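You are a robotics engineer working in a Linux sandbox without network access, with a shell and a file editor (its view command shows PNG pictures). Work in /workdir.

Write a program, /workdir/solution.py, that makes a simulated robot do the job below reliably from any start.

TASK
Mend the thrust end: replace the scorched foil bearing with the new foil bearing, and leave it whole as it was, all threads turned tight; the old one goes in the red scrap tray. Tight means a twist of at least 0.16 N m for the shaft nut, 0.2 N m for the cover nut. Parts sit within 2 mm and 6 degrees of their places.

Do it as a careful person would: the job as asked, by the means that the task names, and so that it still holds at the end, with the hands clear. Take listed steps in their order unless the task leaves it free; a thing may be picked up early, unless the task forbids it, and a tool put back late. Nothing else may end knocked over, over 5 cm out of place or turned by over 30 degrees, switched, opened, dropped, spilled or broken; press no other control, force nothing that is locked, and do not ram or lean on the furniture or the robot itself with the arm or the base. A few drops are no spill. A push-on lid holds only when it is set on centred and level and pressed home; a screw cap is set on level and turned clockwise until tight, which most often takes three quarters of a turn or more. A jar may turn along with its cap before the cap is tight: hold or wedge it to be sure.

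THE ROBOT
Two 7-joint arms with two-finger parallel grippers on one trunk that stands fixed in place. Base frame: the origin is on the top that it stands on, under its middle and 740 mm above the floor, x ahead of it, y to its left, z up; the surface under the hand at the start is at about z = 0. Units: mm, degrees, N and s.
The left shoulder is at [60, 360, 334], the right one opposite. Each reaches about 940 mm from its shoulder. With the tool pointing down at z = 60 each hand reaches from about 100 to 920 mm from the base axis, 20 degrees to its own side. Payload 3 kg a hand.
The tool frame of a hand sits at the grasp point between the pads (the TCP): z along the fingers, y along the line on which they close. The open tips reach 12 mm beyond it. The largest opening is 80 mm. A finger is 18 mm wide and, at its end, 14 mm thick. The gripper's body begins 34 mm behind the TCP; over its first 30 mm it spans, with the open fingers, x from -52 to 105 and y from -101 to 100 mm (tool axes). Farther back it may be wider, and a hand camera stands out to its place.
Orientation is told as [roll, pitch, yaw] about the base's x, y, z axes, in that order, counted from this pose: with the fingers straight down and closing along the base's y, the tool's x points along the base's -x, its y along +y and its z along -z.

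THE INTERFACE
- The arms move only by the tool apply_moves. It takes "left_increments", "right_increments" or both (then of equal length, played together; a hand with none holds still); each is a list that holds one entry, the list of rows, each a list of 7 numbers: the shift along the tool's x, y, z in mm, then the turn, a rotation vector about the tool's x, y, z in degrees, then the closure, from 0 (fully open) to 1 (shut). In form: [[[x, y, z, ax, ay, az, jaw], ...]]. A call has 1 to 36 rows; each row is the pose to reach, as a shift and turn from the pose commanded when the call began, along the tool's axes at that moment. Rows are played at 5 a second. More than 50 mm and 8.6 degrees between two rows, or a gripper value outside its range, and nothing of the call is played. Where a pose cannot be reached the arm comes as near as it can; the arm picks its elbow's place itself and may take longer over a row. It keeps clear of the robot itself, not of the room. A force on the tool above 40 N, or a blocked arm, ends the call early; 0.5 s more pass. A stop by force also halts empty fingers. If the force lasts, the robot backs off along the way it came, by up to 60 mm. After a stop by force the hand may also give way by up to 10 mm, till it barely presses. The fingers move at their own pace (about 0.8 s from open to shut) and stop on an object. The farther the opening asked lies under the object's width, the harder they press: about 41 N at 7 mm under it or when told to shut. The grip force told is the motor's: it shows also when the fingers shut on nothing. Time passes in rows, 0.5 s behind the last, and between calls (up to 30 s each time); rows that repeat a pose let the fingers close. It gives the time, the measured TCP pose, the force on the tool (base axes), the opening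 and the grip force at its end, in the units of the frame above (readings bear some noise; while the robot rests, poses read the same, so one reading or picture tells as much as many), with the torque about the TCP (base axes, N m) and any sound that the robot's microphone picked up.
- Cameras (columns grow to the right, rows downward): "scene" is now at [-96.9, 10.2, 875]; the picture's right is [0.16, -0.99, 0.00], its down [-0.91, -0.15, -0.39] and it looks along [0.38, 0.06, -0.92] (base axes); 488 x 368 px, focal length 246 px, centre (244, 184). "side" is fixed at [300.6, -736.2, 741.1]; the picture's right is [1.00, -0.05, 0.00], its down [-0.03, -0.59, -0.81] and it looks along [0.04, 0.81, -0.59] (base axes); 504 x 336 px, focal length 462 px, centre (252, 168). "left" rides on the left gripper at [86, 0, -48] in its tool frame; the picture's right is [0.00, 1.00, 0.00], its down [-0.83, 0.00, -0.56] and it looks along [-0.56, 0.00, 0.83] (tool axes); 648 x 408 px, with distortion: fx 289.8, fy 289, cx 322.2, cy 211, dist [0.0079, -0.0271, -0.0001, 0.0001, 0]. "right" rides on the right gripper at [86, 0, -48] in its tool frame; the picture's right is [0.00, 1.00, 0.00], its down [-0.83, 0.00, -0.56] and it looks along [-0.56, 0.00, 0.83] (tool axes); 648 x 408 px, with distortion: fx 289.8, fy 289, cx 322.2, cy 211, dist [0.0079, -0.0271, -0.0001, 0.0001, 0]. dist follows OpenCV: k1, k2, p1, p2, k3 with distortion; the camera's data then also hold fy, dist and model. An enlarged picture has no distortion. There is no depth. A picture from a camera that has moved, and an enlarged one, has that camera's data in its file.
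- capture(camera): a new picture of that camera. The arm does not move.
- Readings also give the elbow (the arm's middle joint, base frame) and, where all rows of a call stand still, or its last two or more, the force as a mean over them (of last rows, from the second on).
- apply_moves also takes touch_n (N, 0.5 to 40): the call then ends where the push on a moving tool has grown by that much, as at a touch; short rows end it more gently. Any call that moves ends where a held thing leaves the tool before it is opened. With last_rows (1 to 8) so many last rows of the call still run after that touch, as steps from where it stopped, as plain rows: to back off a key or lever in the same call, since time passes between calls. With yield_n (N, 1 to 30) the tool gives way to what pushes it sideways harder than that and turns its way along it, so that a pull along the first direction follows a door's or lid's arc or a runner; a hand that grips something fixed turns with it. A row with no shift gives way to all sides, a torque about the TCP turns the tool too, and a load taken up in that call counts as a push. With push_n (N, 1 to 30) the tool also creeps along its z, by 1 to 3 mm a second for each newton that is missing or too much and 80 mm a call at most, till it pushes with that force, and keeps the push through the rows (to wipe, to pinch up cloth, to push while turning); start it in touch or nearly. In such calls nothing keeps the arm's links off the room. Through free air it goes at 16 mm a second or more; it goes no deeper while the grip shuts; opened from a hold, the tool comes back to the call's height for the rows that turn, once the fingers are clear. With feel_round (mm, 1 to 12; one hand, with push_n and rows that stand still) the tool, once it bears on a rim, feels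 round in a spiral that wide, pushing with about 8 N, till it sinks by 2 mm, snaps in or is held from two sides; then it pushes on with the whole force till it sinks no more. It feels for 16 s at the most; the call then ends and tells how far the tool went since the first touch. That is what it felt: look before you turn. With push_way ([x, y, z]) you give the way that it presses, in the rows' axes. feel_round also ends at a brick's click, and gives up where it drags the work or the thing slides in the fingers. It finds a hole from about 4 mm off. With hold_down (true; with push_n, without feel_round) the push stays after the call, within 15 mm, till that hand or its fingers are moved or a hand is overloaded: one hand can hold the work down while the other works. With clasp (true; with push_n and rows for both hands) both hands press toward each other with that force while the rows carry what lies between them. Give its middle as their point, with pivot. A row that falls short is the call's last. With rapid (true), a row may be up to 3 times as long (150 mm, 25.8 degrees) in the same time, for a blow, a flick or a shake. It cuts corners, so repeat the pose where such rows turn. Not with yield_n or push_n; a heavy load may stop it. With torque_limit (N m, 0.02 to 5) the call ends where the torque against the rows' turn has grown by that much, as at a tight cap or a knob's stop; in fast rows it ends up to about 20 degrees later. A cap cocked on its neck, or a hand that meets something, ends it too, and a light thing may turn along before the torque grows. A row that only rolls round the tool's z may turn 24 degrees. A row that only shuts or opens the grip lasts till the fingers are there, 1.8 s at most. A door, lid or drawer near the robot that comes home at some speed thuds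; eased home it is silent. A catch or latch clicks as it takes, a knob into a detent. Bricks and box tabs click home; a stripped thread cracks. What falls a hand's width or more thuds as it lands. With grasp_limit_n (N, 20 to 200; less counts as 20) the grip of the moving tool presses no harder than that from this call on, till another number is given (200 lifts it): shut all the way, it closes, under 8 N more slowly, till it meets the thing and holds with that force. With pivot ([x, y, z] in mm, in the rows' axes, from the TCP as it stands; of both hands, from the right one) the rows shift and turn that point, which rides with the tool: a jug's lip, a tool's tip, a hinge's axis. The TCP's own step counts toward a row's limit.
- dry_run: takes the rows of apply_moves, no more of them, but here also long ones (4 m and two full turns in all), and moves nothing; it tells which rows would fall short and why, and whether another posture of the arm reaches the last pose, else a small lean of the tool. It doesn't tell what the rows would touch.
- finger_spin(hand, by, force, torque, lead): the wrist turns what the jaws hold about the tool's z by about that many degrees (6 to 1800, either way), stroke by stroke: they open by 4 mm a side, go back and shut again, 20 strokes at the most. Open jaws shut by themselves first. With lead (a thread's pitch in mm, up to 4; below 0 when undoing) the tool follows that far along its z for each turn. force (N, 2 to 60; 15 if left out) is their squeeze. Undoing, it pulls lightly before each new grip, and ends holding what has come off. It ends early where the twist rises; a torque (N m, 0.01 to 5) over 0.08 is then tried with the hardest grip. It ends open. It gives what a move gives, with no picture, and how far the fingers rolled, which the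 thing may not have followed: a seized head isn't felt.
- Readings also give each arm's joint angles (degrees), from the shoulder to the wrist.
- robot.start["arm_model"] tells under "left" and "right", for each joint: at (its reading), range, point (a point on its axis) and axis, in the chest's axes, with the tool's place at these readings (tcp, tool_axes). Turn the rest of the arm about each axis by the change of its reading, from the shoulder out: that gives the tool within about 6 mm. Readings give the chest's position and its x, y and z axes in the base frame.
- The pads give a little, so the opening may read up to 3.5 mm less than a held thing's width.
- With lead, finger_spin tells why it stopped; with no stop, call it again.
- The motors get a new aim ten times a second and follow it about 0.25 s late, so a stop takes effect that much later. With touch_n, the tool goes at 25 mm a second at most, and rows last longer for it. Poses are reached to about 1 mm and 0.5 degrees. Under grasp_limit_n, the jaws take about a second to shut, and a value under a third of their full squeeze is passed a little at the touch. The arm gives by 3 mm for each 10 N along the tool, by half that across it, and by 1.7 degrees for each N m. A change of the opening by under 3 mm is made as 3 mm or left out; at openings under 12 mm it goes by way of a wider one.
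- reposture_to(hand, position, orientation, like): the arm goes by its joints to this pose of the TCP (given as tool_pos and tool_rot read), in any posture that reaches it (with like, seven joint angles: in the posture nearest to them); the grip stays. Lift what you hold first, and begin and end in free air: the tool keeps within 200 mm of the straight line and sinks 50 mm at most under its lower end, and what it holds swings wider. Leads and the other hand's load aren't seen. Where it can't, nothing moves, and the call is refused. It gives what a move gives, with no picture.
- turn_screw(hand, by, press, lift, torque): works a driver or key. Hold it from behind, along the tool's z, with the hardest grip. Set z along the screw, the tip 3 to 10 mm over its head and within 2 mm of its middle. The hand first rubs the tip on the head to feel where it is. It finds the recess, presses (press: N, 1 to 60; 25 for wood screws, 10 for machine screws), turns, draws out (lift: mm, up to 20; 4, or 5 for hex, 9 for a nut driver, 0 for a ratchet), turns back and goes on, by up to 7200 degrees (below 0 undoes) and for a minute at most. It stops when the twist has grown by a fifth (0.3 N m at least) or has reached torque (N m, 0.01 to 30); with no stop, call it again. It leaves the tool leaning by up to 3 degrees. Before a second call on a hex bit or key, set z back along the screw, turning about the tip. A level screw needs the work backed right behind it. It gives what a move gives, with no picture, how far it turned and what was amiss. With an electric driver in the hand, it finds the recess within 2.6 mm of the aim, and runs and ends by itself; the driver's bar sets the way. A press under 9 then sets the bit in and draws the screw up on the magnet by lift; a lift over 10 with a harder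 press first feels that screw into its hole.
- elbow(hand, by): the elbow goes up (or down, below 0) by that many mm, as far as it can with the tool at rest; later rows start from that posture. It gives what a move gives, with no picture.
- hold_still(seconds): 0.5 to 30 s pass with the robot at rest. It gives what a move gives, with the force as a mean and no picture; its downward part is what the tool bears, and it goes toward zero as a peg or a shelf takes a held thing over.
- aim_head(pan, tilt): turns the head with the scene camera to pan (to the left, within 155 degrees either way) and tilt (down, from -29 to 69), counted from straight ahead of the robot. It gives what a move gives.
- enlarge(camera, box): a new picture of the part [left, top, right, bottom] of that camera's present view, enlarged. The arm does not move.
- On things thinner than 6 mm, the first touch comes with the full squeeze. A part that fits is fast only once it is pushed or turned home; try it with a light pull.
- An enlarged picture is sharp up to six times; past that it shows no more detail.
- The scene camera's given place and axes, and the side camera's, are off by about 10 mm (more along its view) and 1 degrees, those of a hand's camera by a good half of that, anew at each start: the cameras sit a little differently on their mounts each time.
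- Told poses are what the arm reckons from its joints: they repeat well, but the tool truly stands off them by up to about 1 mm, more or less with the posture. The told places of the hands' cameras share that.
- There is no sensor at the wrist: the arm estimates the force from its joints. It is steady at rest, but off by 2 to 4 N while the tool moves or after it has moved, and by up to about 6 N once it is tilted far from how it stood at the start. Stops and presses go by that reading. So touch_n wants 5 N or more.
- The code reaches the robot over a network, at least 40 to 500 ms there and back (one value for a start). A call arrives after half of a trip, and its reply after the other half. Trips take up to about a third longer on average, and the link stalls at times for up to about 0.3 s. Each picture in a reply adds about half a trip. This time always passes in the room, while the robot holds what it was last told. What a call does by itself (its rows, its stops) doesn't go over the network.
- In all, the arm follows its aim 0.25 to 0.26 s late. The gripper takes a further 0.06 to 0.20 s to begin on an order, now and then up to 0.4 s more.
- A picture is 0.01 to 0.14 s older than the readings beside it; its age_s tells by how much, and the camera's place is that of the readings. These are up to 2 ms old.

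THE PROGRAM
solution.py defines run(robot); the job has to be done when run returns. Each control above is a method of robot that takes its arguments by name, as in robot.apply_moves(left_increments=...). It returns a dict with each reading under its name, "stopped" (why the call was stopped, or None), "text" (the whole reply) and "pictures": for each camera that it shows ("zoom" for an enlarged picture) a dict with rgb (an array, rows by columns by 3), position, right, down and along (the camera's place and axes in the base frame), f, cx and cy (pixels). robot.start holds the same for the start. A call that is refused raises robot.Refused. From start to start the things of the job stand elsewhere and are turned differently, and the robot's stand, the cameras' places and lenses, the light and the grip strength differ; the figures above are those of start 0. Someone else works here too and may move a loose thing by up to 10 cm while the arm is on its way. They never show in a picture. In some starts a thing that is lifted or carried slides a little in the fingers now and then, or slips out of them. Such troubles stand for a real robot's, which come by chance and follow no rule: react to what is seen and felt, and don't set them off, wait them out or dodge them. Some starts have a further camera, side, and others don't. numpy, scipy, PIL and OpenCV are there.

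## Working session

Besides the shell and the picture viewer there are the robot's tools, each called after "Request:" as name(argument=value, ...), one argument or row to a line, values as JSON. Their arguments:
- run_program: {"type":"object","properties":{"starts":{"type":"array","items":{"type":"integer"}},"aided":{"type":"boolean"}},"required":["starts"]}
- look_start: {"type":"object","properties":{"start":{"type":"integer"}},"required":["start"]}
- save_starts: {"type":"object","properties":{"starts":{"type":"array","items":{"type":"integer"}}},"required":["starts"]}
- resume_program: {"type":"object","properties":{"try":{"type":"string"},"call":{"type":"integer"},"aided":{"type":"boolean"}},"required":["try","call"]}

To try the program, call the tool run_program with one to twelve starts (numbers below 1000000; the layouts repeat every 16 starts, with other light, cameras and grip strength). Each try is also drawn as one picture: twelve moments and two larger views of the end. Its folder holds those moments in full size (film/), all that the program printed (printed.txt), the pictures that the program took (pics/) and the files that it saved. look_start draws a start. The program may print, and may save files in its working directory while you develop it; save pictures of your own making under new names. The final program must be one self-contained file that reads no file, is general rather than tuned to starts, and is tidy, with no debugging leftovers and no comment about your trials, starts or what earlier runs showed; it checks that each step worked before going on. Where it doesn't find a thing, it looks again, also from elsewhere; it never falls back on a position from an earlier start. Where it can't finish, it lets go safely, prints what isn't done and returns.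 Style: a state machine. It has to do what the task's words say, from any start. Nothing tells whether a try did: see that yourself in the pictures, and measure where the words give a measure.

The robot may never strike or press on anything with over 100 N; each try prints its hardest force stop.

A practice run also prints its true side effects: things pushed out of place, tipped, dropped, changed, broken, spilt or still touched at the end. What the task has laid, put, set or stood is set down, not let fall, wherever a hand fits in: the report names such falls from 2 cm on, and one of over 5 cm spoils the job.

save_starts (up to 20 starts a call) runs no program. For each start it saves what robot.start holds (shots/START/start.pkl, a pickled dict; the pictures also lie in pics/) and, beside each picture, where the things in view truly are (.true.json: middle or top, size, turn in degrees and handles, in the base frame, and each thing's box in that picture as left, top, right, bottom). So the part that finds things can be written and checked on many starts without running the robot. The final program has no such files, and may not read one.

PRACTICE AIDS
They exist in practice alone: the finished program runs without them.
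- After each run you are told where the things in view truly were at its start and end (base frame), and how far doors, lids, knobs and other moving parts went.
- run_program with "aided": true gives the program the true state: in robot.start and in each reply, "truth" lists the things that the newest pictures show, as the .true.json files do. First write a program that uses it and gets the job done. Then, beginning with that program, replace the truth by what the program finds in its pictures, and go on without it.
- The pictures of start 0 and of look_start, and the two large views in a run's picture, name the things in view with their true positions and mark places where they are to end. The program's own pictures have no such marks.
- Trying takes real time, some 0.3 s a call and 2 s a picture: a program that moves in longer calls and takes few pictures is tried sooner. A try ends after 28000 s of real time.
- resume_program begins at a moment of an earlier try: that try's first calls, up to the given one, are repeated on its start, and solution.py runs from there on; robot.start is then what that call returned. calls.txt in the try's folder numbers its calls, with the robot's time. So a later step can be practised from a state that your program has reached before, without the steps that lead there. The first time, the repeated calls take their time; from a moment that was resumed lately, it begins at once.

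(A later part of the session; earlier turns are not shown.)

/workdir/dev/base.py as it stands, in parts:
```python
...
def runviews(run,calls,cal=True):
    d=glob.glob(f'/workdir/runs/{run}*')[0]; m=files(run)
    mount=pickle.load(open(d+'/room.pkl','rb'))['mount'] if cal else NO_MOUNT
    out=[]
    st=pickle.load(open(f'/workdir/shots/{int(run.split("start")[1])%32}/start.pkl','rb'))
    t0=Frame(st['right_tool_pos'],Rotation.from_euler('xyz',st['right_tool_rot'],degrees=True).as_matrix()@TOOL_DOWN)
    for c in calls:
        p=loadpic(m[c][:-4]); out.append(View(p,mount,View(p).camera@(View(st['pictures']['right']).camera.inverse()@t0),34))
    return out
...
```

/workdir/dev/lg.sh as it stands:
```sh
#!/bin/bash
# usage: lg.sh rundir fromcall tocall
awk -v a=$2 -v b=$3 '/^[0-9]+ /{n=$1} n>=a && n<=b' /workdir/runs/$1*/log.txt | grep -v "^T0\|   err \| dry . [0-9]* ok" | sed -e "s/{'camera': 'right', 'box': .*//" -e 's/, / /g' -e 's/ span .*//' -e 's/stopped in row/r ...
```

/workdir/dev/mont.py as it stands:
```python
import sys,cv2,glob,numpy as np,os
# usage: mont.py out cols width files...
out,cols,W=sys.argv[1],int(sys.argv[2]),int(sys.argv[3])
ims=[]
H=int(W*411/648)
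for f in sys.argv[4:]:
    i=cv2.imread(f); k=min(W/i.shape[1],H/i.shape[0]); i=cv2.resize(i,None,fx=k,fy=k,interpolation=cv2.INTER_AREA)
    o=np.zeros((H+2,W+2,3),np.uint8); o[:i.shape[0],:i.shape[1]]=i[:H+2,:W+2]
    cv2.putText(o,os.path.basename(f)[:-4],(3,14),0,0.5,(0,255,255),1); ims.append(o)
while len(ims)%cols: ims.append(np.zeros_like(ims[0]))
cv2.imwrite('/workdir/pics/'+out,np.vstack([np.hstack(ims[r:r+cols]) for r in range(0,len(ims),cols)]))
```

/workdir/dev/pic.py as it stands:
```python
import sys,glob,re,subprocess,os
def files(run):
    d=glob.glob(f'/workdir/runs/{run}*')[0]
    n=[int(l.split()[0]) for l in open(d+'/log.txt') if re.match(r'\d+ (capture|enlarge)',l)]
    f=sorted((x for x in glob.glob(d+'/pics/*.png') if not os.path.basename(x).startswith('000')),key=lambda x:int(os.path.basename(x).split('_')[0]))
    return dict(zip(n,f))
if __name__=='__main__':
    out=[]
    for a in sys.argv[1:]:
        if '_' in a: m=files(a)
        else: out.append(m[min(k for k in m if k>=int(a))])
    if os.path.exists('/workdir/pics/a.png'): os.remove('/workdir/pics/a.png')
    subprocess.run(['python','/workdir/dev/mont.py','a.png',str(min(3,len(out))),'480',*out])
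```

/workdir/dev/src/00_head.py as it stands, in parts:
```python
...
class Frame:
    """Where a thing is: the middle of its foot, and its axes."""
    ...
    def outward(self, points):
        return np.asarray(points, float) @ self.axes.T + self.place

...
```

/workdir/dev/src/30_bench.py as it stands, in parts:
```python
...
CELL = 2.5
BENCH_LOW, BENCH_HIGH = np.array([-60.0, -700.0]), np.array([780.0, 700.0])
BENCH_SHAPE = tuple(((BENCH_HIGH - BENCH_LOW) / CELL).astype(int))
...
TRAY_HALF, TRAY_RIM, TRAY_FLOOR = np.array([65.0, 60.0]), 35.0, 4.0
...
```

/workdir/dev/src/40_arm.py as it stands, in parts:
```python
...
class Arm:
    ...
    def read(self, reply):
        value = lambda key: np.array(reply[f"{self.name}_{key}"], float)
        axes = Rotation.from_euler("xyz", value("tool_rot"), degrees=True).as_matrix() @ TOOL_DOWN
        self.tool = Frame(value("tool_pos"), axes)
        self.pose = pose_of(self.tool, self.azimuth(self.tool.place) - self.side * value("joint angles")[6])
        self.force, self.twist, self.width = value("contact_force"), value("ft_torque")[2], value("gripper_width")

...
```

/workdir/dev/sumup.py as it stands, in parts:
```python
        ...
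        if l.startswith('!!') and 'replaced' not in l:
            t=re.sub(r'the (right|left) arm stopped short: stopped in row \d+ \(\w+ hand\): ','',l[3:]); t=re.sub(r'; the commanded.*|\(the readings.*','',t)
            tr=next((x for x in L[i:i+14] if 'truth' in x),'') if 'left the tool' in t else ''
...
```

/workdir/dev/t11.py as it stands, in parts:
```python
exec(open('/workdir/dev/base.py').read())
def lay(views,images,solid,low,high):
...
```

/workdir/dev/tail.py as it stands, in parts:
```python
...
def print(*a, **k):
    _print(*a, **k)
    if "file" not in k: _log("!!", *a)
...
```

```bash
cd /workdir; dev/lg.sh 022_start6 305 351 210
```

```text
305 enlarge 
 fit SHAFT_NUT [260.03 -29.33 103.86] yaw -89.9 tilt 0.0 score 0.58 moved [ 0. 0.38 -0.68] g1 0.1s
== FETCH cover t 646.8 real 706
306 t=648.6 r n=2 p [260.2 -29.5 118.6] [-0.3 0.0 -106.1] F [-1.0 0.8 -0.5] Tz -0.14 w 41.9 g 0.1 
308 t=655.1 r n=27 p [420.2 -491.1 161.3] [0.1 0.0 90.1] F [0.0 1.5 -0.9] Tz -0.05 w 41.9 g 0.1 
309 enlarge 
 fit COVER [ 419.98 -490.93 0. ] yaw 90.0 tilt 0.0 score 0.50 moved [-0.12 0.18 0. ] g1 0.2s
310 t=657.2 r n=4 p [420.1 -490.6 97.1] [0.1 0.0 90.0] F [0.5 0.9 -0.3] Tz -0.03 w 41.9 g 0.1 
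311 enlarge 
 fit COVER [ 420.02 -491.22 0. ] yaw 90.0 tilt 0.0 score 0.48 moved [ 0.04 -0.29 0. ] g1 0.1s
312 t=658.8 r n=2 p [419.8 -491.7 97.1] [0.0 0.0 90.1] F [0.8 1.0 -0.8] Tz -0.1 w 41.9 g 0.0 
313 t=661.6 r n=10 {'touch_n': 8} p [419.6 -491.1 73.0] [0.0 0.0 90.1] F [0.4 1.0 0.0] Tz 0.03 w 41.9 g 0.0 
314 t=663.1 r n=2 p [419.5 -491.2 73.1] [0.0 0.0 90.1] F [-0.2 1.0 0.5] Tz 0.0 w 25.9 g 38.0 
315 t=664.7 r n=4 p [419.7 -491.3 87.8] [0.1 0.0 90.0] F [-0.5 0.2 -3.7] Tz -0.1 w 25.9 g 38.6 
== SEAT cover t 664.7 real 721
317 t=667.0 r n=31 p [435.9 -433.5 216.2] [0.0 0.1 90.0] F [0.0 0.6 -1.8] Tz -0.12 w 0.0 g 27.3 ['row 7 the held thing left the tool
!! seat (cover): the held thing left the tool
== RECOVER cover t 667.0 real 724
318 t=668.3 r n=0 {'seconds': 0.5} p [436.0 -433.6 216.0] [0.1 0.0 90.1] F [0.1 0.9 -2.0] Tz -0.12 w 0.0 g 27.0 
319 t=670.0 r n=2 p [436.0 -433.6 216.0] [0.1 0.0 90.1] F [0.1 0.8 -2.0] Tz -0.12 w 42.1 g 0.0 
320 t=671.2 r n=2 p [436.3 -433.7 216.6] [0.1 0.0 90.1] F [0.3 0.8 -1.6] Tz -0.11 w 42.1 g 0.0 
== SEARCH cover t 671.2 real 727
321 t=672.3 r n=2 p [436.3 -433.7 216.5] [0.1 0.0 90.1] F [0.3 0.8 -1.8] Tz -0.11 w 42.1 g 0.0 
323 t=675.8 r n=12 p [386.7 -466.9 279.9] [0.0 -0.1 34.0] F [-0.6 0.7 -1.3] Tz -0.18 w 42.1 g 0.1 
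324 capture {'camera': 'right'}
 hints [ 707.5 -330. 0. ] [ 710. -540. 0.] [ 332.5 -515. 0. ] [325. -37.5 70. ] [342.5 55. 8. ]
325 enlarge 
 fit COVER [ 821.18 -340.1 33.47] yaw -156.2 tilt 88.0 score 0.28 moved [113.68 -10.1 33.47] g117 1.4s
326 enlarge 
 fit COVER [ 730.23 -576.07 65.74] yaw -89.9 tilt 135.0 score 0.15 moved [ 20.23 -36.07 65.74] g117 1.5s
327 enlarge 
 fit COVER [ 336.49 -510.5 65.74] yaw -53.9 tilt 135.0 score 0.43 moved [ 3.99 4.5 65.74] g117 1.2s
329 t=686.2 r n=18 p [313.5 -527.4 189.6] [0.0 0.0 -65.9] F [0.2 1.3 -0.9] Tz -0.03 w 42.1 g 0.1 
330 enlarge 
 fit COVER [ 336.42 -510.48 65.74] yaw -54.2 tilt 135.0 score 0.35 moved [22.78 16.68 65.74] g117 3.0s
 fit COVER [ 337.44 -508.87 62.75] yaw -41.1 tilt 132.2 score 0.42 moved [23.8 11.34 52.94] g486 8.3s
== FETCH cover t 686.2 real 756
331 t=698.9 r n=2 p [313.4 -527.4 189.6] [0.0 0.0 -65.9] F [0.2 1.2 -0.9] Tz -0.03 w 42.1 g 0.1 
333 t=703.8 r n=19 p [295.7 -544.5 109.4] [0.0 19.9 -129.6] F [-0.6 0.7 -1.1] Tz 0.08 w 42.1 g 0.0 
334 enlarge 
 fit COVER [ 338.83 -510.55 62.75] yaw -49.5 tilt 132.2 score 0.41 moved [ 1.39 -1.68 -0. ] g1 0.1s
335 t=708.0 r n=13 p [292.3 -539.7 43.9] [0.0 20.0 -128.3] F [0.4 1.5 -0.3] Tz 0.1 w 42.1 g 0.0 
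336 enlarge 
 fit COVER [ 336.23 -514. 62.75] yaw -49.0 tilt 132.2 score 0.11 moved [-2.6 -3.45 0. ] g1 0.1s
!! the cover is not where it was
== SEARCH cover t 708.0 real 773
337 t=709.5 r n=2 p [292.3 -539.8 43.9] [0.0 19.9 -128.4] F [0.4 1.4 -0.3] Tz 0.09 w 42.1 g 0.1 
339 t=716.9 r n=30 p [281.7 -528.0 284.3] [-0.1 0.0 16.7] F [-0.5 0.7 -0.9] Tz -0.17 w 42.1 g 0.1 
340 capture {'camera': 'right'}
 hints [ 342.5 -502.5 0. ] [ 697.5 -482.5 0. ] [ 690. -392.5 0. ] [ 342.5 -112.5 8. ]
341 enlarge 
 fit COVER [ 356.31 -475.89 65.74] yaw -17.1 tilt 135.0 score 0.34 moved [13.81 26.61 65.74] g117 1.6s
342 enlarge 
 fit COVER [ 735.45 -469.16 33.47] yaw 3.1 tilt 88.0 score 0.28 moved [37.95 13.34 33.47] g117 1.6s
343 enlarge 
 fit COVER [ 726.57 -368.65 33.47] yaw 13.7 tilt 88.0 score 0.28 moved [36.57 23.85 33.47] g117 1.5s
344 enlarge 
 fit COVER [ 326.5 -104.43 41.47] yaw 74.2 tilt 88.0 score 0.33 moved [-16. 8.07 33.47] g117 1.4s
346 t=729.6 r n=18 p [341.3 -499.3 189.6] [-0.2 0.0 116.7] F [0.2 -0.6 -0.4] Tz 0.08 w 42.1 g 0.1 
347 enlarge 
 fit COVER [ 355.78 -475.47 65.74] yaw -16.3 tilt 135.0 score 0.35 moved [14.26 24.53 65.74] g117 3.8s
 fit COVER [ 357.48 -476.12 65.8 ] yaw -14.4 tilt 133.9 score 0.40 moved [15.96 16.93 55.98] g486 9.9s
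== FETCH cover t 729.6 real 812
348 t=744.9 r n=2 p [341.3 -499.3 189.7] [-0.2 0.0 116.7] F [0.2 -0.6 -0.4] Tz 0.08 w 42.1 g 0.1 
349 t=751.3 r n=28 p [-79.0 -882.5 500.1] [0.0 0.2 -60.0] F [-0.3 1.5 0.3] Tz 0.07 w 42.1 g 0.0 
350 t=752.9 l n=2 p [-79.6 881.7 499.6] [0.1 0.0 59.7] F [2.1 2.1 -1.2] Tz -0.03 w 42.1 g 0.1 
!! fetch (cover): neither hand can get at it
== RECOVER cover t 752.9 real 828
351 t=754.2 r n=0 {'seconds': 0.5} p [-79.1 -882.4 500.2] [0.0 0.1 -60.0] F [-0.3 1.5 0.3] Tz 0.05 w 42.1 g 0.0 
```

```bash
cd /workdir; python dev/pic.py 022_start6 324 327 330 334 336 347 022_start8 138 139 343
```

```text
(no output)
```

View /workdir/pics/a.png

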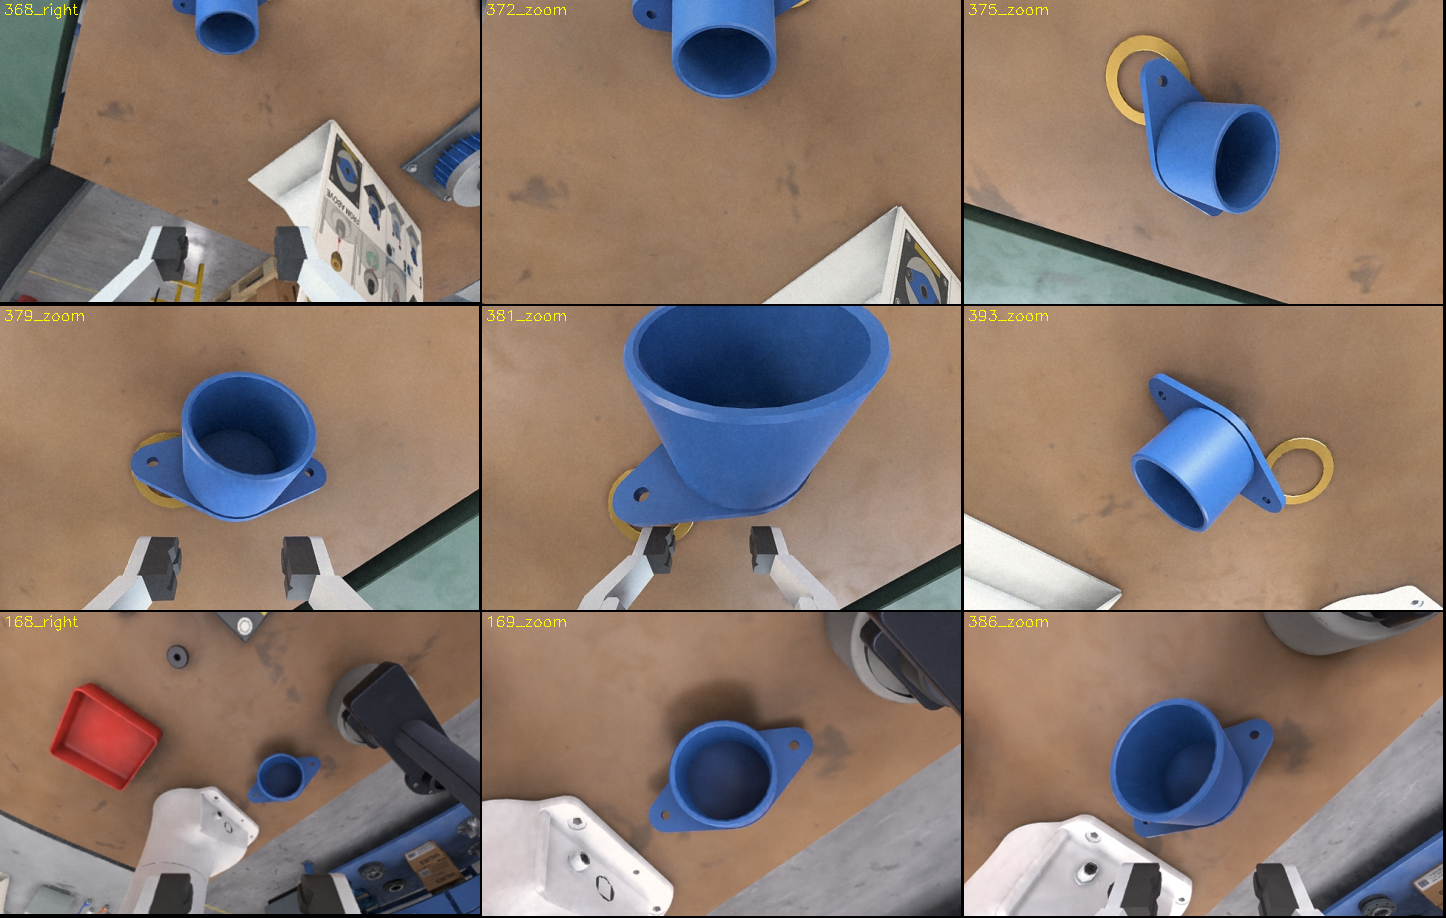

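```bash
cd /workdir; dev/lg.sh 022_start2 114 141 200 | grep -v truth; echo; dev/lg.sh 022_start1 259 267 200| grep -v truth;  dev/lg.sh 022_start1 277 281 200| grep -v truth; dev/lg.sh 022_start1 294 300 200| grep -v truth
```

```text
114 t=260.6 r n=4 p [259.8 22.0 168.6] [0.0 0.0 -102.8] F [-0.8 0.0 -1.6] Tz -0.14 w 24.8 g 41.9 
== STOW left cover nut t 260.6 real 279
116 t=266.8 r n=24 p [290.3 -180.1 73.9] [-0.1 0.0 109.8] F [-0.1 0.0 1.6] Tz 0.01 w 24.8 g 41.9 
117 capture {'camera': 'right'}
118 t=270.3 r n=4 p [290.5 -179.4 27.7] [-0.1 0.0 109.8] F [-1.4 -0.4 2.2] Tz -0.02 w 24.8 g 41.9 
119 t=273.3 r n=19 {'touch_n': 8} p [290.5 -180.7 15.3] [-0.1 0.0 109.8] F [-0.5 -0.2 1.1] Tz -0.05 w 24.8 g 42.5 ['row 12 the force on the tool passed its limit at 40 N (the readings are from after t
!! stow (left cover nut): the force on the tool passed its limit at 40 N
== RECOVER left cover nut t 273.3 real 300
120 t=274.5 r n=0 {'seconds': 0.5} p [290.5 -180.6 15.3] [-0.1 0.0 109.9] F [-0.5 -0.2 1.1] Tz -0.04 w 24.8 g 41.9 
121 t=275.8 r n=3 p [290.3 -180.7 32.5] [-0.1 0.0 109.9] F [-0.4 -0.5 -1.8] Tz -0.19 w 24.8 g 41.9 
== STOW left cover nut t 275.8 real 303
123 t=277.6 r n=4 p [289.6 -179.9 74.2] [-0.1 0.0 109.9] F [-1.2 -1.0 -1.5] Tz -0.24 w 24.8 g 42.1 
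124 capture {'camera': 'right'}
125 t=279.5 r n=4 p [290.3 -179.7 28.2] [-0.1 0.0 109.8] F [-1.2 -1.4 1.0] Tz -0.05 w 24.8 g 42.3 
126 t=282.5 r n=19 {'touch_n': 8} p [289.6 -180.0 15.1] [-0.1 0.0 109.8] F [-0.9 -0.4 2.7] Tz -0.17 w 24.8 g 41.8 ['row 12 the force on the tool passed its limit at 40 N (the readings are from after t
!! stow (left cover nut): the force on the tool passed its limit at 40 N
== RECOVER left cover nut t 282.5 real 314
127 t=283.7 r n=0 {'seconds': 0.5} p [289.6 -179.9 15.1] [-0.1 0.0 109.9] F [-0.9 -0.2 2.2] Tz -0.17 w 24.8 g 42.0 
128 t=285.0 r n=3 p [290.0 -179.7 32.6] [-0.1 0.0 109.8] F [-0.5 -1.9 -1.1] Tz -0.23 w 24.8 g 41.8 
== STOW left cover nut t 285.0 real 318
130 t=286.8 r n=4 p [290.1 -179.8 74.7] [-0.1 0.0 109.9] F [-0.5 -0.9 -1.7] Tz -0.21 w 24.8 g 41.6 
131 capture {'camera': 'right'}
132 t=288.7 r n=4 p [290.2 -179.4 27.8] [-0.1 0.0 109.8] F [-1.3 -0.8 1.6] Tz 0.0 w 24.8 g 42.5 
133 t=291.8 r n=19 {'touch_n': 8} p [289.9 -180.0 15.0] [-0.1 0.0 109.9] F [-1.1 -0.5 -0.1] Tz -0.19 w 24.8 g 41.6 ['row 12 the force on the tool passed its limit at 40 N (the readings are from after 
!! stow (left cover nut): the force on the tool passed its limit at 40 N
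== RECOVER left cover nut t 291.8 real 329
134 t=292.9 r n=0 {'seconds': 0.5} p [290.0 -180.0 15.0] [-0.1 0.0 109.9] F [0.2 -0.7 -0.2] Tz -0.16 w 24.8 g 42.1 
135 t=294.3 r n=3 p [289.9 -180.2 32.4] [-0.1 0.0 109.9] F [-0.8 -0.7 -2.1] Tz -0.24 w 24.8 g 42.1 
== STOW left cover nut t 294.3 real 332
137 t=296.1 r n=4 p [290.3 -179.8 74.5] [-0.1 0.0 109.9] F [0.6 -0.4 -1.5] Tz -0.26 w 24.8 g 41.8 
138 capture {'camera': 'right'}
139 t=298.1 r n=4 p [289.8 -179.5 28.3] [-0.1 0.0 109.9] F [-0.2 -0.7 1.5] Tz -0.12 w 24.8 g 42.2 
140 t=301.3 r n=19 {'touch_n': 8} p [289.3 -179.6 15.6] [-0.1 -0.1 109.8] F [-0.4 -1.6 -0.5] Tz -0.17 w 24.8 g 42.2 ["row 13 TOUCH
141 t=302.6 r n=2 p [289.5 -179.7 14.9] [-0.1 0.0 109.9] F [-0.9 -0.5 0.9] Tz -0.14 w 33.6 g 0.1 

259 t=541.3 r n=5 p [309.5 18.9 129.1] [0.0 0.1 130.1] F [-0.6 2.1 -2.0] Tz -0.21 w 40.1 g 0.1 
260 enlarge 
 fit RUNNER [309.72 19.23 83.79] yaw -89.9 tilt 0.0 score 0.51 moved [-0. 0.1 2.21] g1 0.1s
== FETCH shaft nut t 541.3 real 603
261 t=543.0 r n=2 p [309.5 19.0 129.0] [0.0 0.1 130.1] F [-0.7 2.1 -2.0] Tz -0.21 w 34.2 g 0.0 
263 t=546.8 r n=12 p [250.4 -121.3 104.3] [-0.2 0.1 99.8] F [0.7 1.2 0.7] Tz -0.14 w 34.2 g 0.0 
264 enlarge 
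 fit SHAFT_NUT [ 250.6 -121.08 0. ] yaw 99.8 tilt 0.0 score 0.51 moved [0.22 0.16 0. ] g1 0.1s
265 t=549.0 r n=4 p [247.5 -121.6 77.9] [0.6 0.2 100.1] F [0.3 0.7 -3.5] Tz -0.22 w 34.2 g 0.0 ["row 3 the arm was blocked (arm near the robot's body)
!! fetch (shaft nut): the arm was blocked
== RECOVER shaft nut t 549.0 real 609
266 t=550.2 r n=0 {'seconds': 0.5} p [247.3 -121.5 78.0] [0.6 0.2 100.1] F [0.2 0.7 -3.3] Tz -0.22 w 34.2 g 0.1 
267 t=551.5 r n=2 p [247.3 -121.5 77.9] [0.6 0.2 100.1] F [0.3 0.7 -3.5] Tz -0.23 w 40.1 g 0.0 
277 t=566.4 r n=2 p [251.2 -120.7 125.0] [0.0 0.1 -3.7] F [0.8 0.9 -0.4] Tz 0.02 w 34.2 g 0.1 
279 t=570.8 r n=17 p [250.3 -121.4 104.6] [-0.1 0.1 90.0] F [-1.3 2.2 -0.7] Tz 0.0 w 34.2 g 0.1 
280 enlarge 
 fit SHAFT_NUT [ 250.71 -121.24 0. ] yaw -2.5 tilt 0.0 score 0.51 moved [ 0.06 -0.06 0. ] g1 0.1s
281 t=573.4 r n=4 p [249.0 -122.0 73.5] [0.6 0.2 90.0] F [0.4 1.8 -1.1] Tz -0.05 w 34.2 g 0.0 ["row 3 the arm was blocked (arm near the robot's body)
!! fetch (shaft nut): the arm was blocked
== RECOVER shaft nut t 573.4 real 632
295 t=595.6 r n=18 p [250.7 -121.4 104.6] [0.2 0.0 99.9] F [0.1 1.4 -1.0] Tz 0.04 w 34.2 g 0.0 
296 enlarge 
 fit SHAFT_NUT [ 250.68 -120.91 -0. ] yaw -3.8 tilt 0.0 score 0.51 moved [-0.19 0.6 0. ] g1 0.1s
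297 t=599.1 r n=4 p [250.5 -120.8 39.4] [-0.3 -0.1 100.2] F [-1.4 0.4 -1.3] Tz -0.01 w 34.2 g 0.1 
298 enlarge 
 fit SHAFT_NUT [ 250.61 -120.87 -0. ] yaw -3.8 tilt 0.0 score 0.53 moved [-0.07 0.04 0. ] g1 0.1s
299 t=600.6 r n=2 p [250.6 -120.8 39.5] [-0.3 0.0 100.2] F [-1.4 0.3 -1.4] Tz -0.01 w 34.2 g 0.1 
300 t=603.3 r n=10 {'touch_n': 8} p [250.7 -120.8 14.6] [-0.3 -0.1 100.1] F [-0.1 0.5 1.5] Tz -0.04 w 34.2 g 0.0 
```

```bash
cd /workdir; for s in 0 1 2 3 6 8; do echo "--- $s"; awk '/^== SEAT new/{p=1} /^== (FETCH runner|RECOVER)/{if(p)exit} p' runs/022_start$s/log.txt | grep -v "   err \| dry . [0-9]* ok\|enlarge" | sed -e 's/, / /g' -e 's/ span .*//' -e 's/stopped in row/row/; s/(right hand): //; s/the force on the tool changed by as much.*/TOUCH/; s/; the commanded pose.*//' -e 's/  */ /g' | cut -c1-190; done
```

```text
--- 0
== SEAT new bearing t 438.1 real 493
223 t=442.2 r n=17 p [259.9 -29.5 163.4] [0.1 0.0 129.7] F [0.1 0.1 -2.8] Tz 0.08 w 49.0 g 41.0 
 truth new foil bearing [260.0 -29.0 148.0] [133.0 163.0] yaw 96.0 tilt 0
 fit NEW_BEARING [259.91 -29.49 132.82] yaw 129.7 tilt 0.1 score 0.40 moved [ 0. -0.06 0.08] g1 0.1s
225 t=443.6 r n=3 p [260.0 -29.9 152.6] [0.1 0.0 129.7] F [0.9 0.9 -4.2] Tz -0.03 w 49.0 g 40.9 
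226 t=451.3 r n=36 {'touch_n': 8} p [260.4 -30.3 102.4] [0.1 0.0 129.6] F [-0.3 0.5 -0.7] Tz 0.01 w 49.0 g 41.2 
227 t=453.5 r n=18 {'touch_n': 8} p [260.2 -29.9 94.5] [0.1 -0.1 129.6] F [0.1 0.6 -2.8] Tz 0.06 w 49.0 g 40.9 ["row 8 TOUCH
 truth new foil bearing [260.0 -29.0 79.0] [64.0 94.0] yaw 96.0 tilt 0
 fit NEW_BEARING [260.14 -29.88 64.39] yaw 129.6 tilt 0.1 score 0.35 moved [ 0. -0.02 -0.47] g1 0.1s
229 t=456.8 r n=16 {'push_n': 14} p [260.0 -30.0 84.6] [-0.1 0.2 125.0] F [1.0 -0.1 -3.5] Tz -0.07 w 49.0 g 41.1 ['row 13 the force on the tool passed its limit at 44 N (the readings are fro
!! seat (new bearing): the force on the tool passed its limit at 44 N
--- 1
== SEAT new bearing t 490.3 real 535
235 t=494.1 r n=14 p [308.8 18.8 164.0] [-0.1 0.0 129.9] F [-1.3 0.4 -2.9] Tz -0.09 w 48.9 g 46.2 
 truth new foil bearing [309.0 19.0 149.0] [134.0 164.0] yaw -60.0 tilt 0
 fit NEW_BEARING [308.8 18.8 133.75] yaw 129.9 tilt 0.1 score 0.50 moved [-0. 0.05 -0.35] g1 0.1s
237 t=495.9 r n=3 p [309.9 18.9 152.3] [-0.1 0.0 129.9] F [0.9 0.6 -3.1] Tz 0.03 w 48.9 g 46.3 
238 t=503.8 r n=36 {'touch_n': 8} p [309.7 18.8 102.5] [-0.1 0.0 129.9] F [1.6 -0.3 -2.1] Tz -0.01 w 48.9 g 45.9 
239 t=507.5 r n=18 {'touch_n': 8} p [310.4 19.0 84.8] [-0.1 0.0 129.9] F [1.0 0.9 -1.8] Tz 0.01 w 48.9 g 45.3 ["row 15 TOUCH
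240 t=508.8 r n=2 p [310.4 19.1 84.8] [-0.1 0.0 129.9] F [1.8 0.7 -0.8] Tz -0.07 w 61.9 g 0.1 
241 t=510.5 r n=5 p [309.6 19.0 109.4] [-0.1 0.0 129.9] F [2.5 1.2 -2.0] Tz -0.06 w 61.9 g 0.1 
 truth new foil bearing [310.0 20.0 69.0] [54.0 84.0] yaw -60.0 tilt 0
 fit NEW_BEARING [309.78 19.28 53.48] yaw -89.9 tilt 0.0 score 0.39 moved [-0. 0.02 2.52] g1 0.1s
--- 2
== SEAT new bearing t 520.2 real 591
251 t=524.4 r n=16 p [260.1 -31.1 163.2] [0.1 -0.2 130.1] F [-1.5 -0.3 -1.1] Tz 0.0 w 49.0 g 41.9 
 truth new foil bearing [260.0 -30.0 148.0] [133.0 163.0] yaw -60.0 tilt 0
 fit NEW_BEARING [260.02 -31.03 132.15] yaw 130.1 tilt 0.2 score 0.47 moved [ 0. -0.04 0.75] g1 0.1s
253 t=526.1 r n=3 p [260.0 -31.1 152.4] [0.1 -0.2 130.1] F [-0.6 -1.0 -0.3] Tz -0.06 w 49.0 g 42.0 
254 t=534.0 r n=36 {'touch_n': 8} p [259.4 -31.1 103.1] [0.1 -0.2 130.1] F [-2.3 -0.6 -0.2] Tz -0.22 w 49.0 g 42.1 
255 t=538.1 r n=18 {'touch_n': 8} p [259.9 -31.3 84.7] [0.1 -0.2 130.1] F [-1.3 -0.5 -0.1] Tz -0.22 w 49.0 g 41.8 ["row 17 TOUCH
256 t=539.4 r n=2 p [260.0 -31.1 84.7] [0.1 -0.2 130.1] F [-1.9 -0.5 1.8] Tz -0.32 w 61.9 g 0.1 
257 t=541.1 r n=5 p [259.7 -30.9 109.2] [0.1 -0.2 130.1] F [-1.4 -0.7 -0.7] Tz -0.4 w 61.9 g 0.0 
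 truth new foil bearing [260.0 -30.0 69.0] [54.0 84.0] yaw -60.0 tilt 0
 fit NEW_BEARING [259.91 -30.8 53.18] yaw -89.8 tilt 0.0 score 0.36 moved [-0. 0.15 2.82] g1 0.1s
--- 3
== SEAT new bearing t 601.4 real 613
255 t=606.1 r n=15 p [260.8 -30.1 163.5] [0.1 0.3 -129.8] F [-1.2 1.0 -0.6] Tz -0.03 w 49.7 g 36.8 
 truth new foil bearing [259.0 -31.0 148.0] [133.0 163.0] yaw 136.0 tilt 0
 fit NEW_BEARING [260.97 -30.04 133.38] yaw -129.8 tilt 0.3 score 0.38 moved [-0. 0.04 -0.38] g1 0.1s
257 t=608.6 r n=3 p [260.5 -29.6 151.7] [0.1 0.3 -129.9] F [-0.6 0.8 -0.8] Tz 0.06 w 49.7 g 36.9 
258 t=616.8 r n=36 {'touch_n': 8} p [261.1 -29.5 102.3] [0.1 0.3 -129.9] F [-0.4 -1.1 -1.1] Tz 0.22 w 49.7 g 37.2 
259 t=619.2 r n=18 {'touch_n': 8} p [260.7 -28.9 96.4] [0.0 0.4 -129.9] F [-0.3 2.8 -2.5] Tz 0.11 w 49.7 g 37.1 ["row 7 TOUCH
 truth new foil bearing [260.0 -30.0 81.0] [66.0 96.0] yaw 136.0 tilt 0
 fit NEW_BEARING [261.35 -29.17 66.4 ] yaw -129.9 tilt 0.4 score 0.33 moved [-0. 0.67 -0.12] g1 0.1s
261 t=624.3 r n=16 {'push_n': 14} p [260.9 -28.7 84.4] [0.0 0.3 -130.6] F [-0.2 4.2 9.0] Tz 0.12 w 49.7 g 37.2 
262 t=625.6 r n=6 {'touch_n': 8} p [260.9 -28.7 84.4] [0.0 0.2 -130.1] F [-1.1 2.1 -3.0] Tz 0.03 w 49.7 g 36.9 ["row 2 TOUCH
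263 t=627.2 r n=2 p [260.1 -29.4 84.3] [0.0 0.2 -130.1] F [-1.0 0.9 1.9] Tz -0.11 w 61.6 g 0.0 
264 t=629.2 r n=5 p [260.4 -29.9 109.5] [0.0 0.2 -130.1] F [-0.7 1.2 -1.8] Tz -0.19 w 61.6 g 0.1 
 truth new foil bearing [260.0 -30.0 69.0] [54.0 84.0] yaw 136.0 tilt 0
 fit NEW_BEARING [260.78 -29.64 54.16] yaw -90.0 tilt 0.0 score 0.33 moved [-0. 0.08 1.84] g1 0.1s
--- 6
== SEAT new bearing t 492.7 real 522
232 t=496.6 r n=14 p [259.9 -29.4 163.2] [0.0 0.1 130.2] F [0.2 0.8 -3.3] Tz -0.03 w 49.7 g 37.6 
 fit NEW_BEARING [259.64 -29.69 132.26] yaw 130.2 tilt 0.1 score 0.47 moved [0. 0.39 0.34] g1 0.1s
234 t=498.4 r n=3 p [259.8 -29.0 152.8] [0.0 0.1 130.2] F [-0.6 0.6 -4.2] Tz -0.12 w 49.7 g 38.0 
235 t=506.3 r n=36 {'touch_n': 8} p [259.4 -29.6 102.4] [0.0 0.0 130.2] F [0.7 0.9 -2.3] Tz -0.18 w 49.7 g 37.6 
236 t=508.5 r n=18 {'touch_n': 8} p [260.4 -29.5 96.7] [-0.1 0.0 130.2] F [0.8 2.2 -4.6] Tz -0.03 w 49.7 g 37.7 ["row 7 TOUCH
 fit NEW_BEARING [260.03 -29.81 66.23] yaw 130.2 tilt 0.1 score 0.39 moved [ 0. 0.53 -0.47] g1 0.1s
238 t=512.9 r n=16 {'push_n': 14} p [259.2 -27.8 83.9] [0.5 0.1 129.4] F [-3.7 -0.8 13.4] Tz -0.32 w 48.9 g 35.2 
239 t=514.1 r n=5 {'touch_n': 8} p [259.2 -27.8 84.0] [0.4 0.1 129.6] F [0.1 0.9 -4.6] Tz 0.07 w 48.9 g 35.9 ["row 2 TOUCH
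240 t=515.5 r n=2 p [259.2 -29.3 84.2] [0.1 -0.2 130.1] F [0.5 0.0 -0.5] Tz -0.11 w 61.8 g 0.0 
241 t=517.2 r n=5 p [259.1 -29.8 109.0] [0.1 -0.3 130.1] F [-0.3 0.5 -1.7] Tz -0.18 w 61.8 g 0.0 
 fit NEW_BEARING [259.71 -29.18 53.41] yaw -89.9 tilt 0.0 score 0.41 moved [ 0. -0.07 2.59] g1 0.1s
--- 8
== SEAT new bearing t 456.2 real 507
230 t=460.5 r n=16 p [260.6 -29.7 164.0] [0.0 -0.1 129.9] F [-1.7 0.6 -2.1] Tz -0.04 w 49.6 g 45.0 
 truth new foil bearing [260.0 -29.0 148.0] [133.0 163.0] yaw 43.0 tilt 0
 fit NEW_BEARING [260.33 -29.86 132.71] yaw 129.9 tilt 0.1 score 0.37 moved [-0. 0.31 0.19] g1 0.1s
232 t=462.0 r n=3 p [260.6 -30.4 153.0] [-0.1 -0.1 129.8] F [-1.6 1.0 -3.0] Tz 0.12 w 49.6 g 45.3 
233 t=469.8 r n=36 {'touch_n': 8} p [260.6 -30.5 103.3] [0.0 -0.1 129.8] F [-0.4 1.7 -2.1] Tz -0.11 w 49.6 g 45.0 
234 t=472.3 r n=18 {'touch_n': 8} p [260.8 -30.8 95.4] [-0.1 -0.1 129.9] F [0.5 0.0 -4.3] Tz -0.05 w 49.6 g 45.0 ["row 9 TOUCH
 truth new foil bearing [260.0 -29.0 79.0] [64.0 94.0] yaw 43.0 tilt 0
 fit NEW_BEARING [260.82 -30.71 64.48] yaw 129.9 tilt 0.1 score 0.33 moved [-0. -0.02 -0.37] g1 0.1s
236 t=476.3 r n=16 {'push_n': 14} p [261.3 -30.9 84.2] [0.0 -0.3 129.3] F [-5.0 -3.1 18.1] Tz -0.31 w 49.4 g 44.3 
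237 t=477.3 r n=5 {'touch_n': 8} p [261.3 -30.9 84.2] [0.0 -0.3 129.5] F [-0.9 -0.1 -2.6] Tz 0.03 w 49.4 g 44.4 ["row 2 TOUCH
238 t=478.5 r n=2 p [260.4 -30.7 84.2] [0.0 -0.3 130.0] F [-1.3 0.7 0.5] Tz 0.0 w 62.4 g 0.1 
239 t=480.1 r n=5 p [260.5 -30.1 109.0] [0.0 -0.3 130.0] F [-1.5 -0.4 -1.3] Tz -0.18 w 62.4 g 0.0 
 truth new foil bearing [260.0 -30.0 69.0] [54.0 84.0] yaw 45.0 tilt 0
 fit NEW_BEARING [260.35 -30.02 52.63] yaw -89.9 tilt 0.0 score 0.34 moved [ 0. -0.27 3.37] g1 0.1s
```

```bash
cd /workdir; cat > dev/t13.py <<'E'
exec(open('/workdir/dev/base.py').read())
ims=[]
for run in sys.argv[1:]:
    d=glob.glob(f'/workdir/runs/{run}*')[0]; r=pickle.load(open(d+'/room.pkl','rb'))
    im=np.zeros((*BENCH_SHAPE,3),np.uint8); im[r['bare']]=(60,110,160); u=r['unknown']
    im[u>0]=np.dstack([np.clip(80+u*0.6,0,255)]*3)[u>0]
    P=lambda p:tuple(int(v) for v in ((np.array(p)[:2]-BENCH_LOW)/CELL)[::-1])
    F={k:Frame(*v) for k,v in r['frames'].items()}
    for k,h,c in(('fixture',(85,85),(255,120,0)),('tray',TRAY_HALF,(0,0,255))):
        cv2.polylines(im,[np.array([P(F[k].outward([a*h[0],b*h[1],0])) for a,b in((1,1),(1,-1),(-1,-1),(-1,1))])],True,c,2)
    for p,rr in(((0,0),55),((60,360),65),((60,-360),65)): cv2.circle(im,P(p),int(rr/CELL),(0,255,255),1)
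    for m in re.finditer(r'== STOW (.*?) t .*?touch_n\': 8\} p \[([^\]]*)\]',open(d+'/log.txt').read(),re.S):
        cv2.circle(im,P([float(v) for v in m[2].split(',')]),14 if m[1]=='cover' else 5,(0,255,0),-1)
    im=im[::-1,::-1].copy(); cv2.putText(im,run,(5,20),0,0.7,(255,255,255),2); ims.append(im)
while len(ims)%3: ims.append(ims[0]*0)
cv2.imwrite('/workdir/pics/a.png',np.vstack([np.hstack(ims[i:i+3]) for i in range(0,len(ims),3)]))
E
python dev/t13.py 022_start0 022_start1 022_start2 022_start3 022_start6 022_start8
python - <<'E'
import json,glob
for s in range(16):
    T={}
    for f in glob.glob(f'/workdir/shots/{s}/pics/*.true.json')+glob.glob(f'/workdir/shots/{s+16}/pics/*.true.json'):
        d=json.load(open(f)); d=d if isinstance(d,list) else d.get('things',d)
        for t in d: T[t['name']]=t
    print(s,' | '.join(f"{n.split()[-1] if 'scrap' not in n else 'tray'} {[int(v) for v in (t.get('centre') or t.get('top'))[:2]]}"+(f" {t['yaw']:.0f}" if 'leaf' in n else '') for n,t in sorted(T.items()) if 'nut' not in n and n!='red scrap tray'))
E
```

```text
0 leaflet [552, 11] -92 | bearing [301, -141] | cover [260, -30] | tray [205, 213]
1 leaflet [616, 35] -94 | bearing [155, 93] | cover [310, 20] | tray [300, 340]
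2 leaflet [549, -28] -94 | bearing [117, 48] | cover [260, -30] | tray [250, 290]
3 leaflet [527, 80] -105 | bearing [248, 129] | cover [260, -30] | tray [250, 290]
4 leaflet [541, 5] -86 | bearing [150, 51] | cover [310, 20] | tray [325, 202]
5 leaflet [520, -72] -96 | bearing [233, 168] | cover [310, 20] | tray [300, 340]
6 leaflet [484, -114] -102 | bearing [120, 21] | cover [260, -30] | tray [250, 290]
7 leaflet [494, -35] -102 | bearing [123, 151] | cover [260, -30] | tray [250, 290]
8 leaflet [561, -31] -86 | bearing [255, -188] | cover [260, -30] | tray [250, 290]
9 leaflet [614, -18] -95 | bearing [223, 108] | cover [310, -30] | tray [346, 134]
10 leaflet [535, 120] -94 | bearing [178, 190] | cover [310, 20] | tray [300, 340]
11 leaflet [585, 173] -100 | bearing [154, 126] | cover [310, 120] | tray [300, 440]
12 leaflet [527, -144] -99 | bearing [308, 138] | cover [260, -30] | tray [171, 156]
13 leaflet [568, -164] -80 | bearing [298, 170] | cover [260, -30] | tray [133, 194]
14 leaflet [569, -44] -80 | bearing [282, -89] | cover [310, 20] | tray [254, 215]
15 leaflet [604, -29] -96 | bearing [105, 204] | cover [310, 20] | tray [300, 340]
```

View /workdir/pics/a.png

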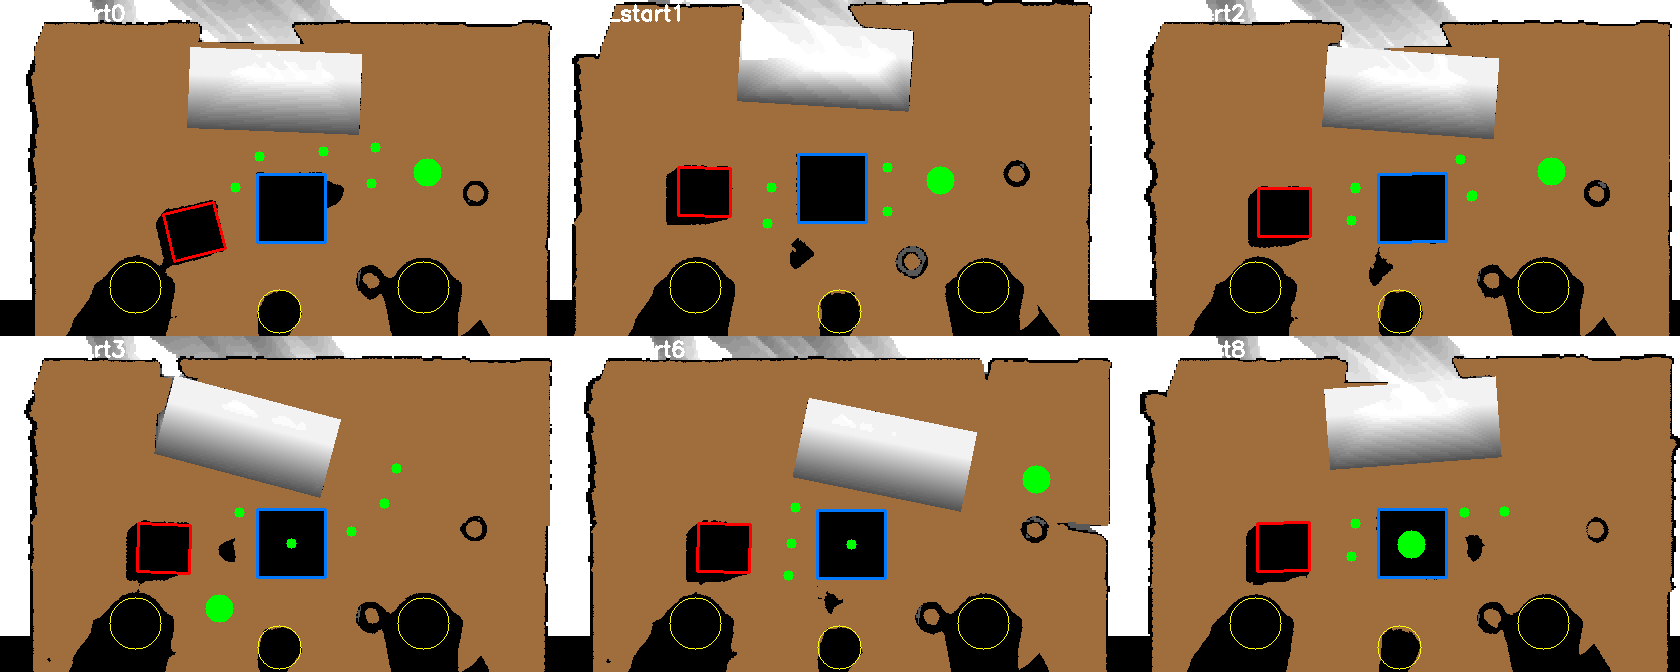

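```bash
cd /workdir; dev/lg.sh 022_start0 322 327 200 | grep -v truth; echo; dev/lg.sh 022_start0 517 522 200 | grep -v truth; echo;  dev/lg.sh 022_start6 116 132 170 | grep -v "truth\|enlarge"; python - <<'E'
import pickle,numpy as np
np.set_printoptions(precision=1,suppress=True,linewidth=200)
m=pickle.load(open('/workdir/shots/0/start.pkl','rb'))['arm_model']['right']
for k in m: print(k,np.array(m[k]).round(2).tolist())
E
```

```text
322 enlarge 
 fit SHAFT_NUT [259.66 -29.63 105.19] yaw -90.1 tilt 0.0 score 0.58 moved [ 0. -0.24 0.18] g1 0.1s
323 t=621.8 r n=15 p [260.0 -29.9 119.4] [0.0 0.0 -46.2] F [0.7 -0.9 0.1] Tz -0.07 w 25.2 g 41.1 
324 t=625.5 r n=15 p [260.1 -29.9 119.4] [-0.3 0.0 -106.1] F [0.6 0.5 0.0] Tz -0.05 w 34.0 g 0.2 
325 enlarge 
 fit SHAFT_NUT [259.88 -29.69 104.05] yaw -90.1 tilt 0.0 score 0.59 moved [-0. -0.01 0.3 ] g1 0.1s
326 t=628.7 r n=15 p [260.2 -29.2 119.8] [0.1 -0.2 67.4] F [1.0 0.4 1.4] Tz 0.04 w 24.8 g 40.7 ['row 11 the force on the tool passed its limit at 40 N (the readings are from after the stop)
!! tighten (shaft nut): the force on the tool passed its limit at 40 N
== RECOVER shaft nut t 628.7 real 736
327 t=629.8 r n=0 {'seconds': 0.5} p [260.2 -29.2 119.8] [0.1 -0.2 67.4] F [1.4 -0.1 0.8] Tz -0.02 w 24.8 g 40.2 

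517 enlarge 
 fit COVER_NUT [259.74 23.35 128.63] yaw -90.1 tilt 0.0 score 0.48 moved [ 0. -0.21 -0.3 ] g1 0.1s
518 t=911.7 r n=15 p [259.9 23.2 141.9] [0.0 -0.4 -42.6] F [1.6 -0.1 2.2] Tz 0.0 w 24.8 g 41.2 
519 t=915.5 r n=15 p [260.1 23.6 142.3] [-0.1 -0.1 -102.4] F [0.5 -0.4 1.3] Tz -0.01 w 34.7 g 0.0 
520 enlarge 
 fit COVER_NUT [259.63 23.37 127.8 ] yaw -90.1 tilt 0.0 score 0.48 moved [-0. -0.33 -0. ] g1 0.1s
521 t=918.1 r n=15 p [259.7 23.4 141.7] [0.0 0.3 120.5] F [1.3 0.1 1.4] Tz 0.2 w 24.8 g 40.4 ['row 9 the force on the tool passed its limit at 40 N (the readings are from after the stop)
!! tighten (left cover nut): the force on the tool passed its limit at 40 N
== RECOVER left cover nut t 918.1 real 1097
522 t=919.1 r n=0 {'seconds': 0.5} p [259.7 23.4 141.7] [0.0 0.3 120.5] F [2.7 3.1 -1.0] Tz -0.07 w 24.8 g 40.8 

116 t=269.9 r n=12 p [179.8 100.3 74.0] [0.1 0.1 -90.0] F [-0.1 0.7 -1.3] Tz -0.1 w 0.0 g 29.8 ['row 10 the held thing left the tool
!! stow (left cover nut): the held thing left the tool
== RECOVER left cover nut t 269.9 real 281
117 t=271.1 r n=0 {'seconds': 0.5} p [179.7 100.2 74.0] [0.0 0.2 -90.0] F [-0.1 0.8 -1.3] Tz -0.12 w 0.0 g 29.6 
118 t=272.8 r n=2 p [179.8 100.2 74.0] [0.0 0.2 -90.0] F [-0.2 0.8 -1.1] Tz -0.11 w 34.0 g 0.0 
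119 t=274.0 r n=2 p [179.6 100.6 74.7] [0.0 0.2 -90.0] F [-0.5 0.6 -0.8] Tz -0.13 w 34.0 g 0.2 
== SEARCH left cover nut t 274.0 real 283
120 t=275.2 r n=2 p [179.6 100.6 74.7] [0.0 0.2 -90.0] F [-0.5 0.5 -0.9] Tz -0.13 w 34.0 g 0.1 
122 t=281.1 r n=24 p [209.5 48.6 279.9] [0.0 0.2 120.5] F [-0.7 0.2 -2.2] Tz -0.09 w 34.0 g 0.1 
123 capture {'camera': 'right'}
 hints [245. 85. 0.] [227.5 12.5 128. ] [212.5 -12.5 128. ] [-15. 50. 0.] [-32.5 -42.5 0. ]
 fit COVER_NUT [247.59 87.4 15. ] yaw -0.6 tilt 180.0 score 0.48 moved [ 2.59 2.4 15. ] g38 0.7s
126 t=287.6 r n=18 p [247.3 87.3 138.5] [0.3 0.1 20.4] F [0.0 -0.5 0.2] Tz -0.09 w 34.0 g 0.0 
 fit COVER_NUT [247.38 86.81 15. ] yaw 3.8 tilt 180.0 score 0.44 moved [-0.2 -0.6 15. ] g38 1.4s
== LIFT_OFF cover t 287.6 real 297
129 t=291.4 r n=2 p [247.3 87.3 138.5] [0.3 0.1 20.4] F [0.1 -0.4 0.2] Tz -0.1 w 42.1 g 0.1 
130 t=295.0 r n=14 p [259.7 -29.1 167.9] [0.2 0.2 90.1] F [0.7 0.0 -1.6] Tz -0.22 w 42.1 g 0.1 
 fit COVER [259.36 -29.23 69.45] yaw -89.9 tilt 0.0 score 0.43 moved [-0. 0.31 0.55] g1 0.1s
132 t=298.4 r n=11 {'touch_n': 8} p [259.8 -28.6 142.4] [0.2 0.2 90.1] F [0.5 0.4 -0.3] Tz -0.22 w 42.1 g 0.0 
at [4.32, -11.1, 2.52, 118.13, 0.52, 72.97, 6.61]
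range [[-164.0, 164.0], [-99.0, 99.0], [-164.0, 164.0], [6.0, 174.0], [-164.0, 164.0], [-33.0, 179.0], [-209.0, 119.0]]
point [[60.0, -360.0, 0.0], [60.0, -360.0, 0.0], [-0.7, -364.6, 310.1], [79.7, -354.9, 326.0], [468.3, -308.8, 292.3], [468.3, -308.8, 292.3], [555.7, -298.7, 185.3]]
axis [[0.0, 0.0, 1.0], [-0.08, 1.0, 0.0], [-0.19, -0.01, 0.98], [-0.12, 0.99, -0.01], [0.95, 0.11, -0.29], [-0.12, 0.99, 0.0], [-0.0, 0.0, -1.0]]Traceback (most recent call last):
  File "<stdin>", line 4, in <module>
numpy._core._exceptions._UFuncOutputCastingError: Cannot cast ufunc 'multiply' output from dtype('float64') to dtype('bool') with casting rule 'same_kind'
```

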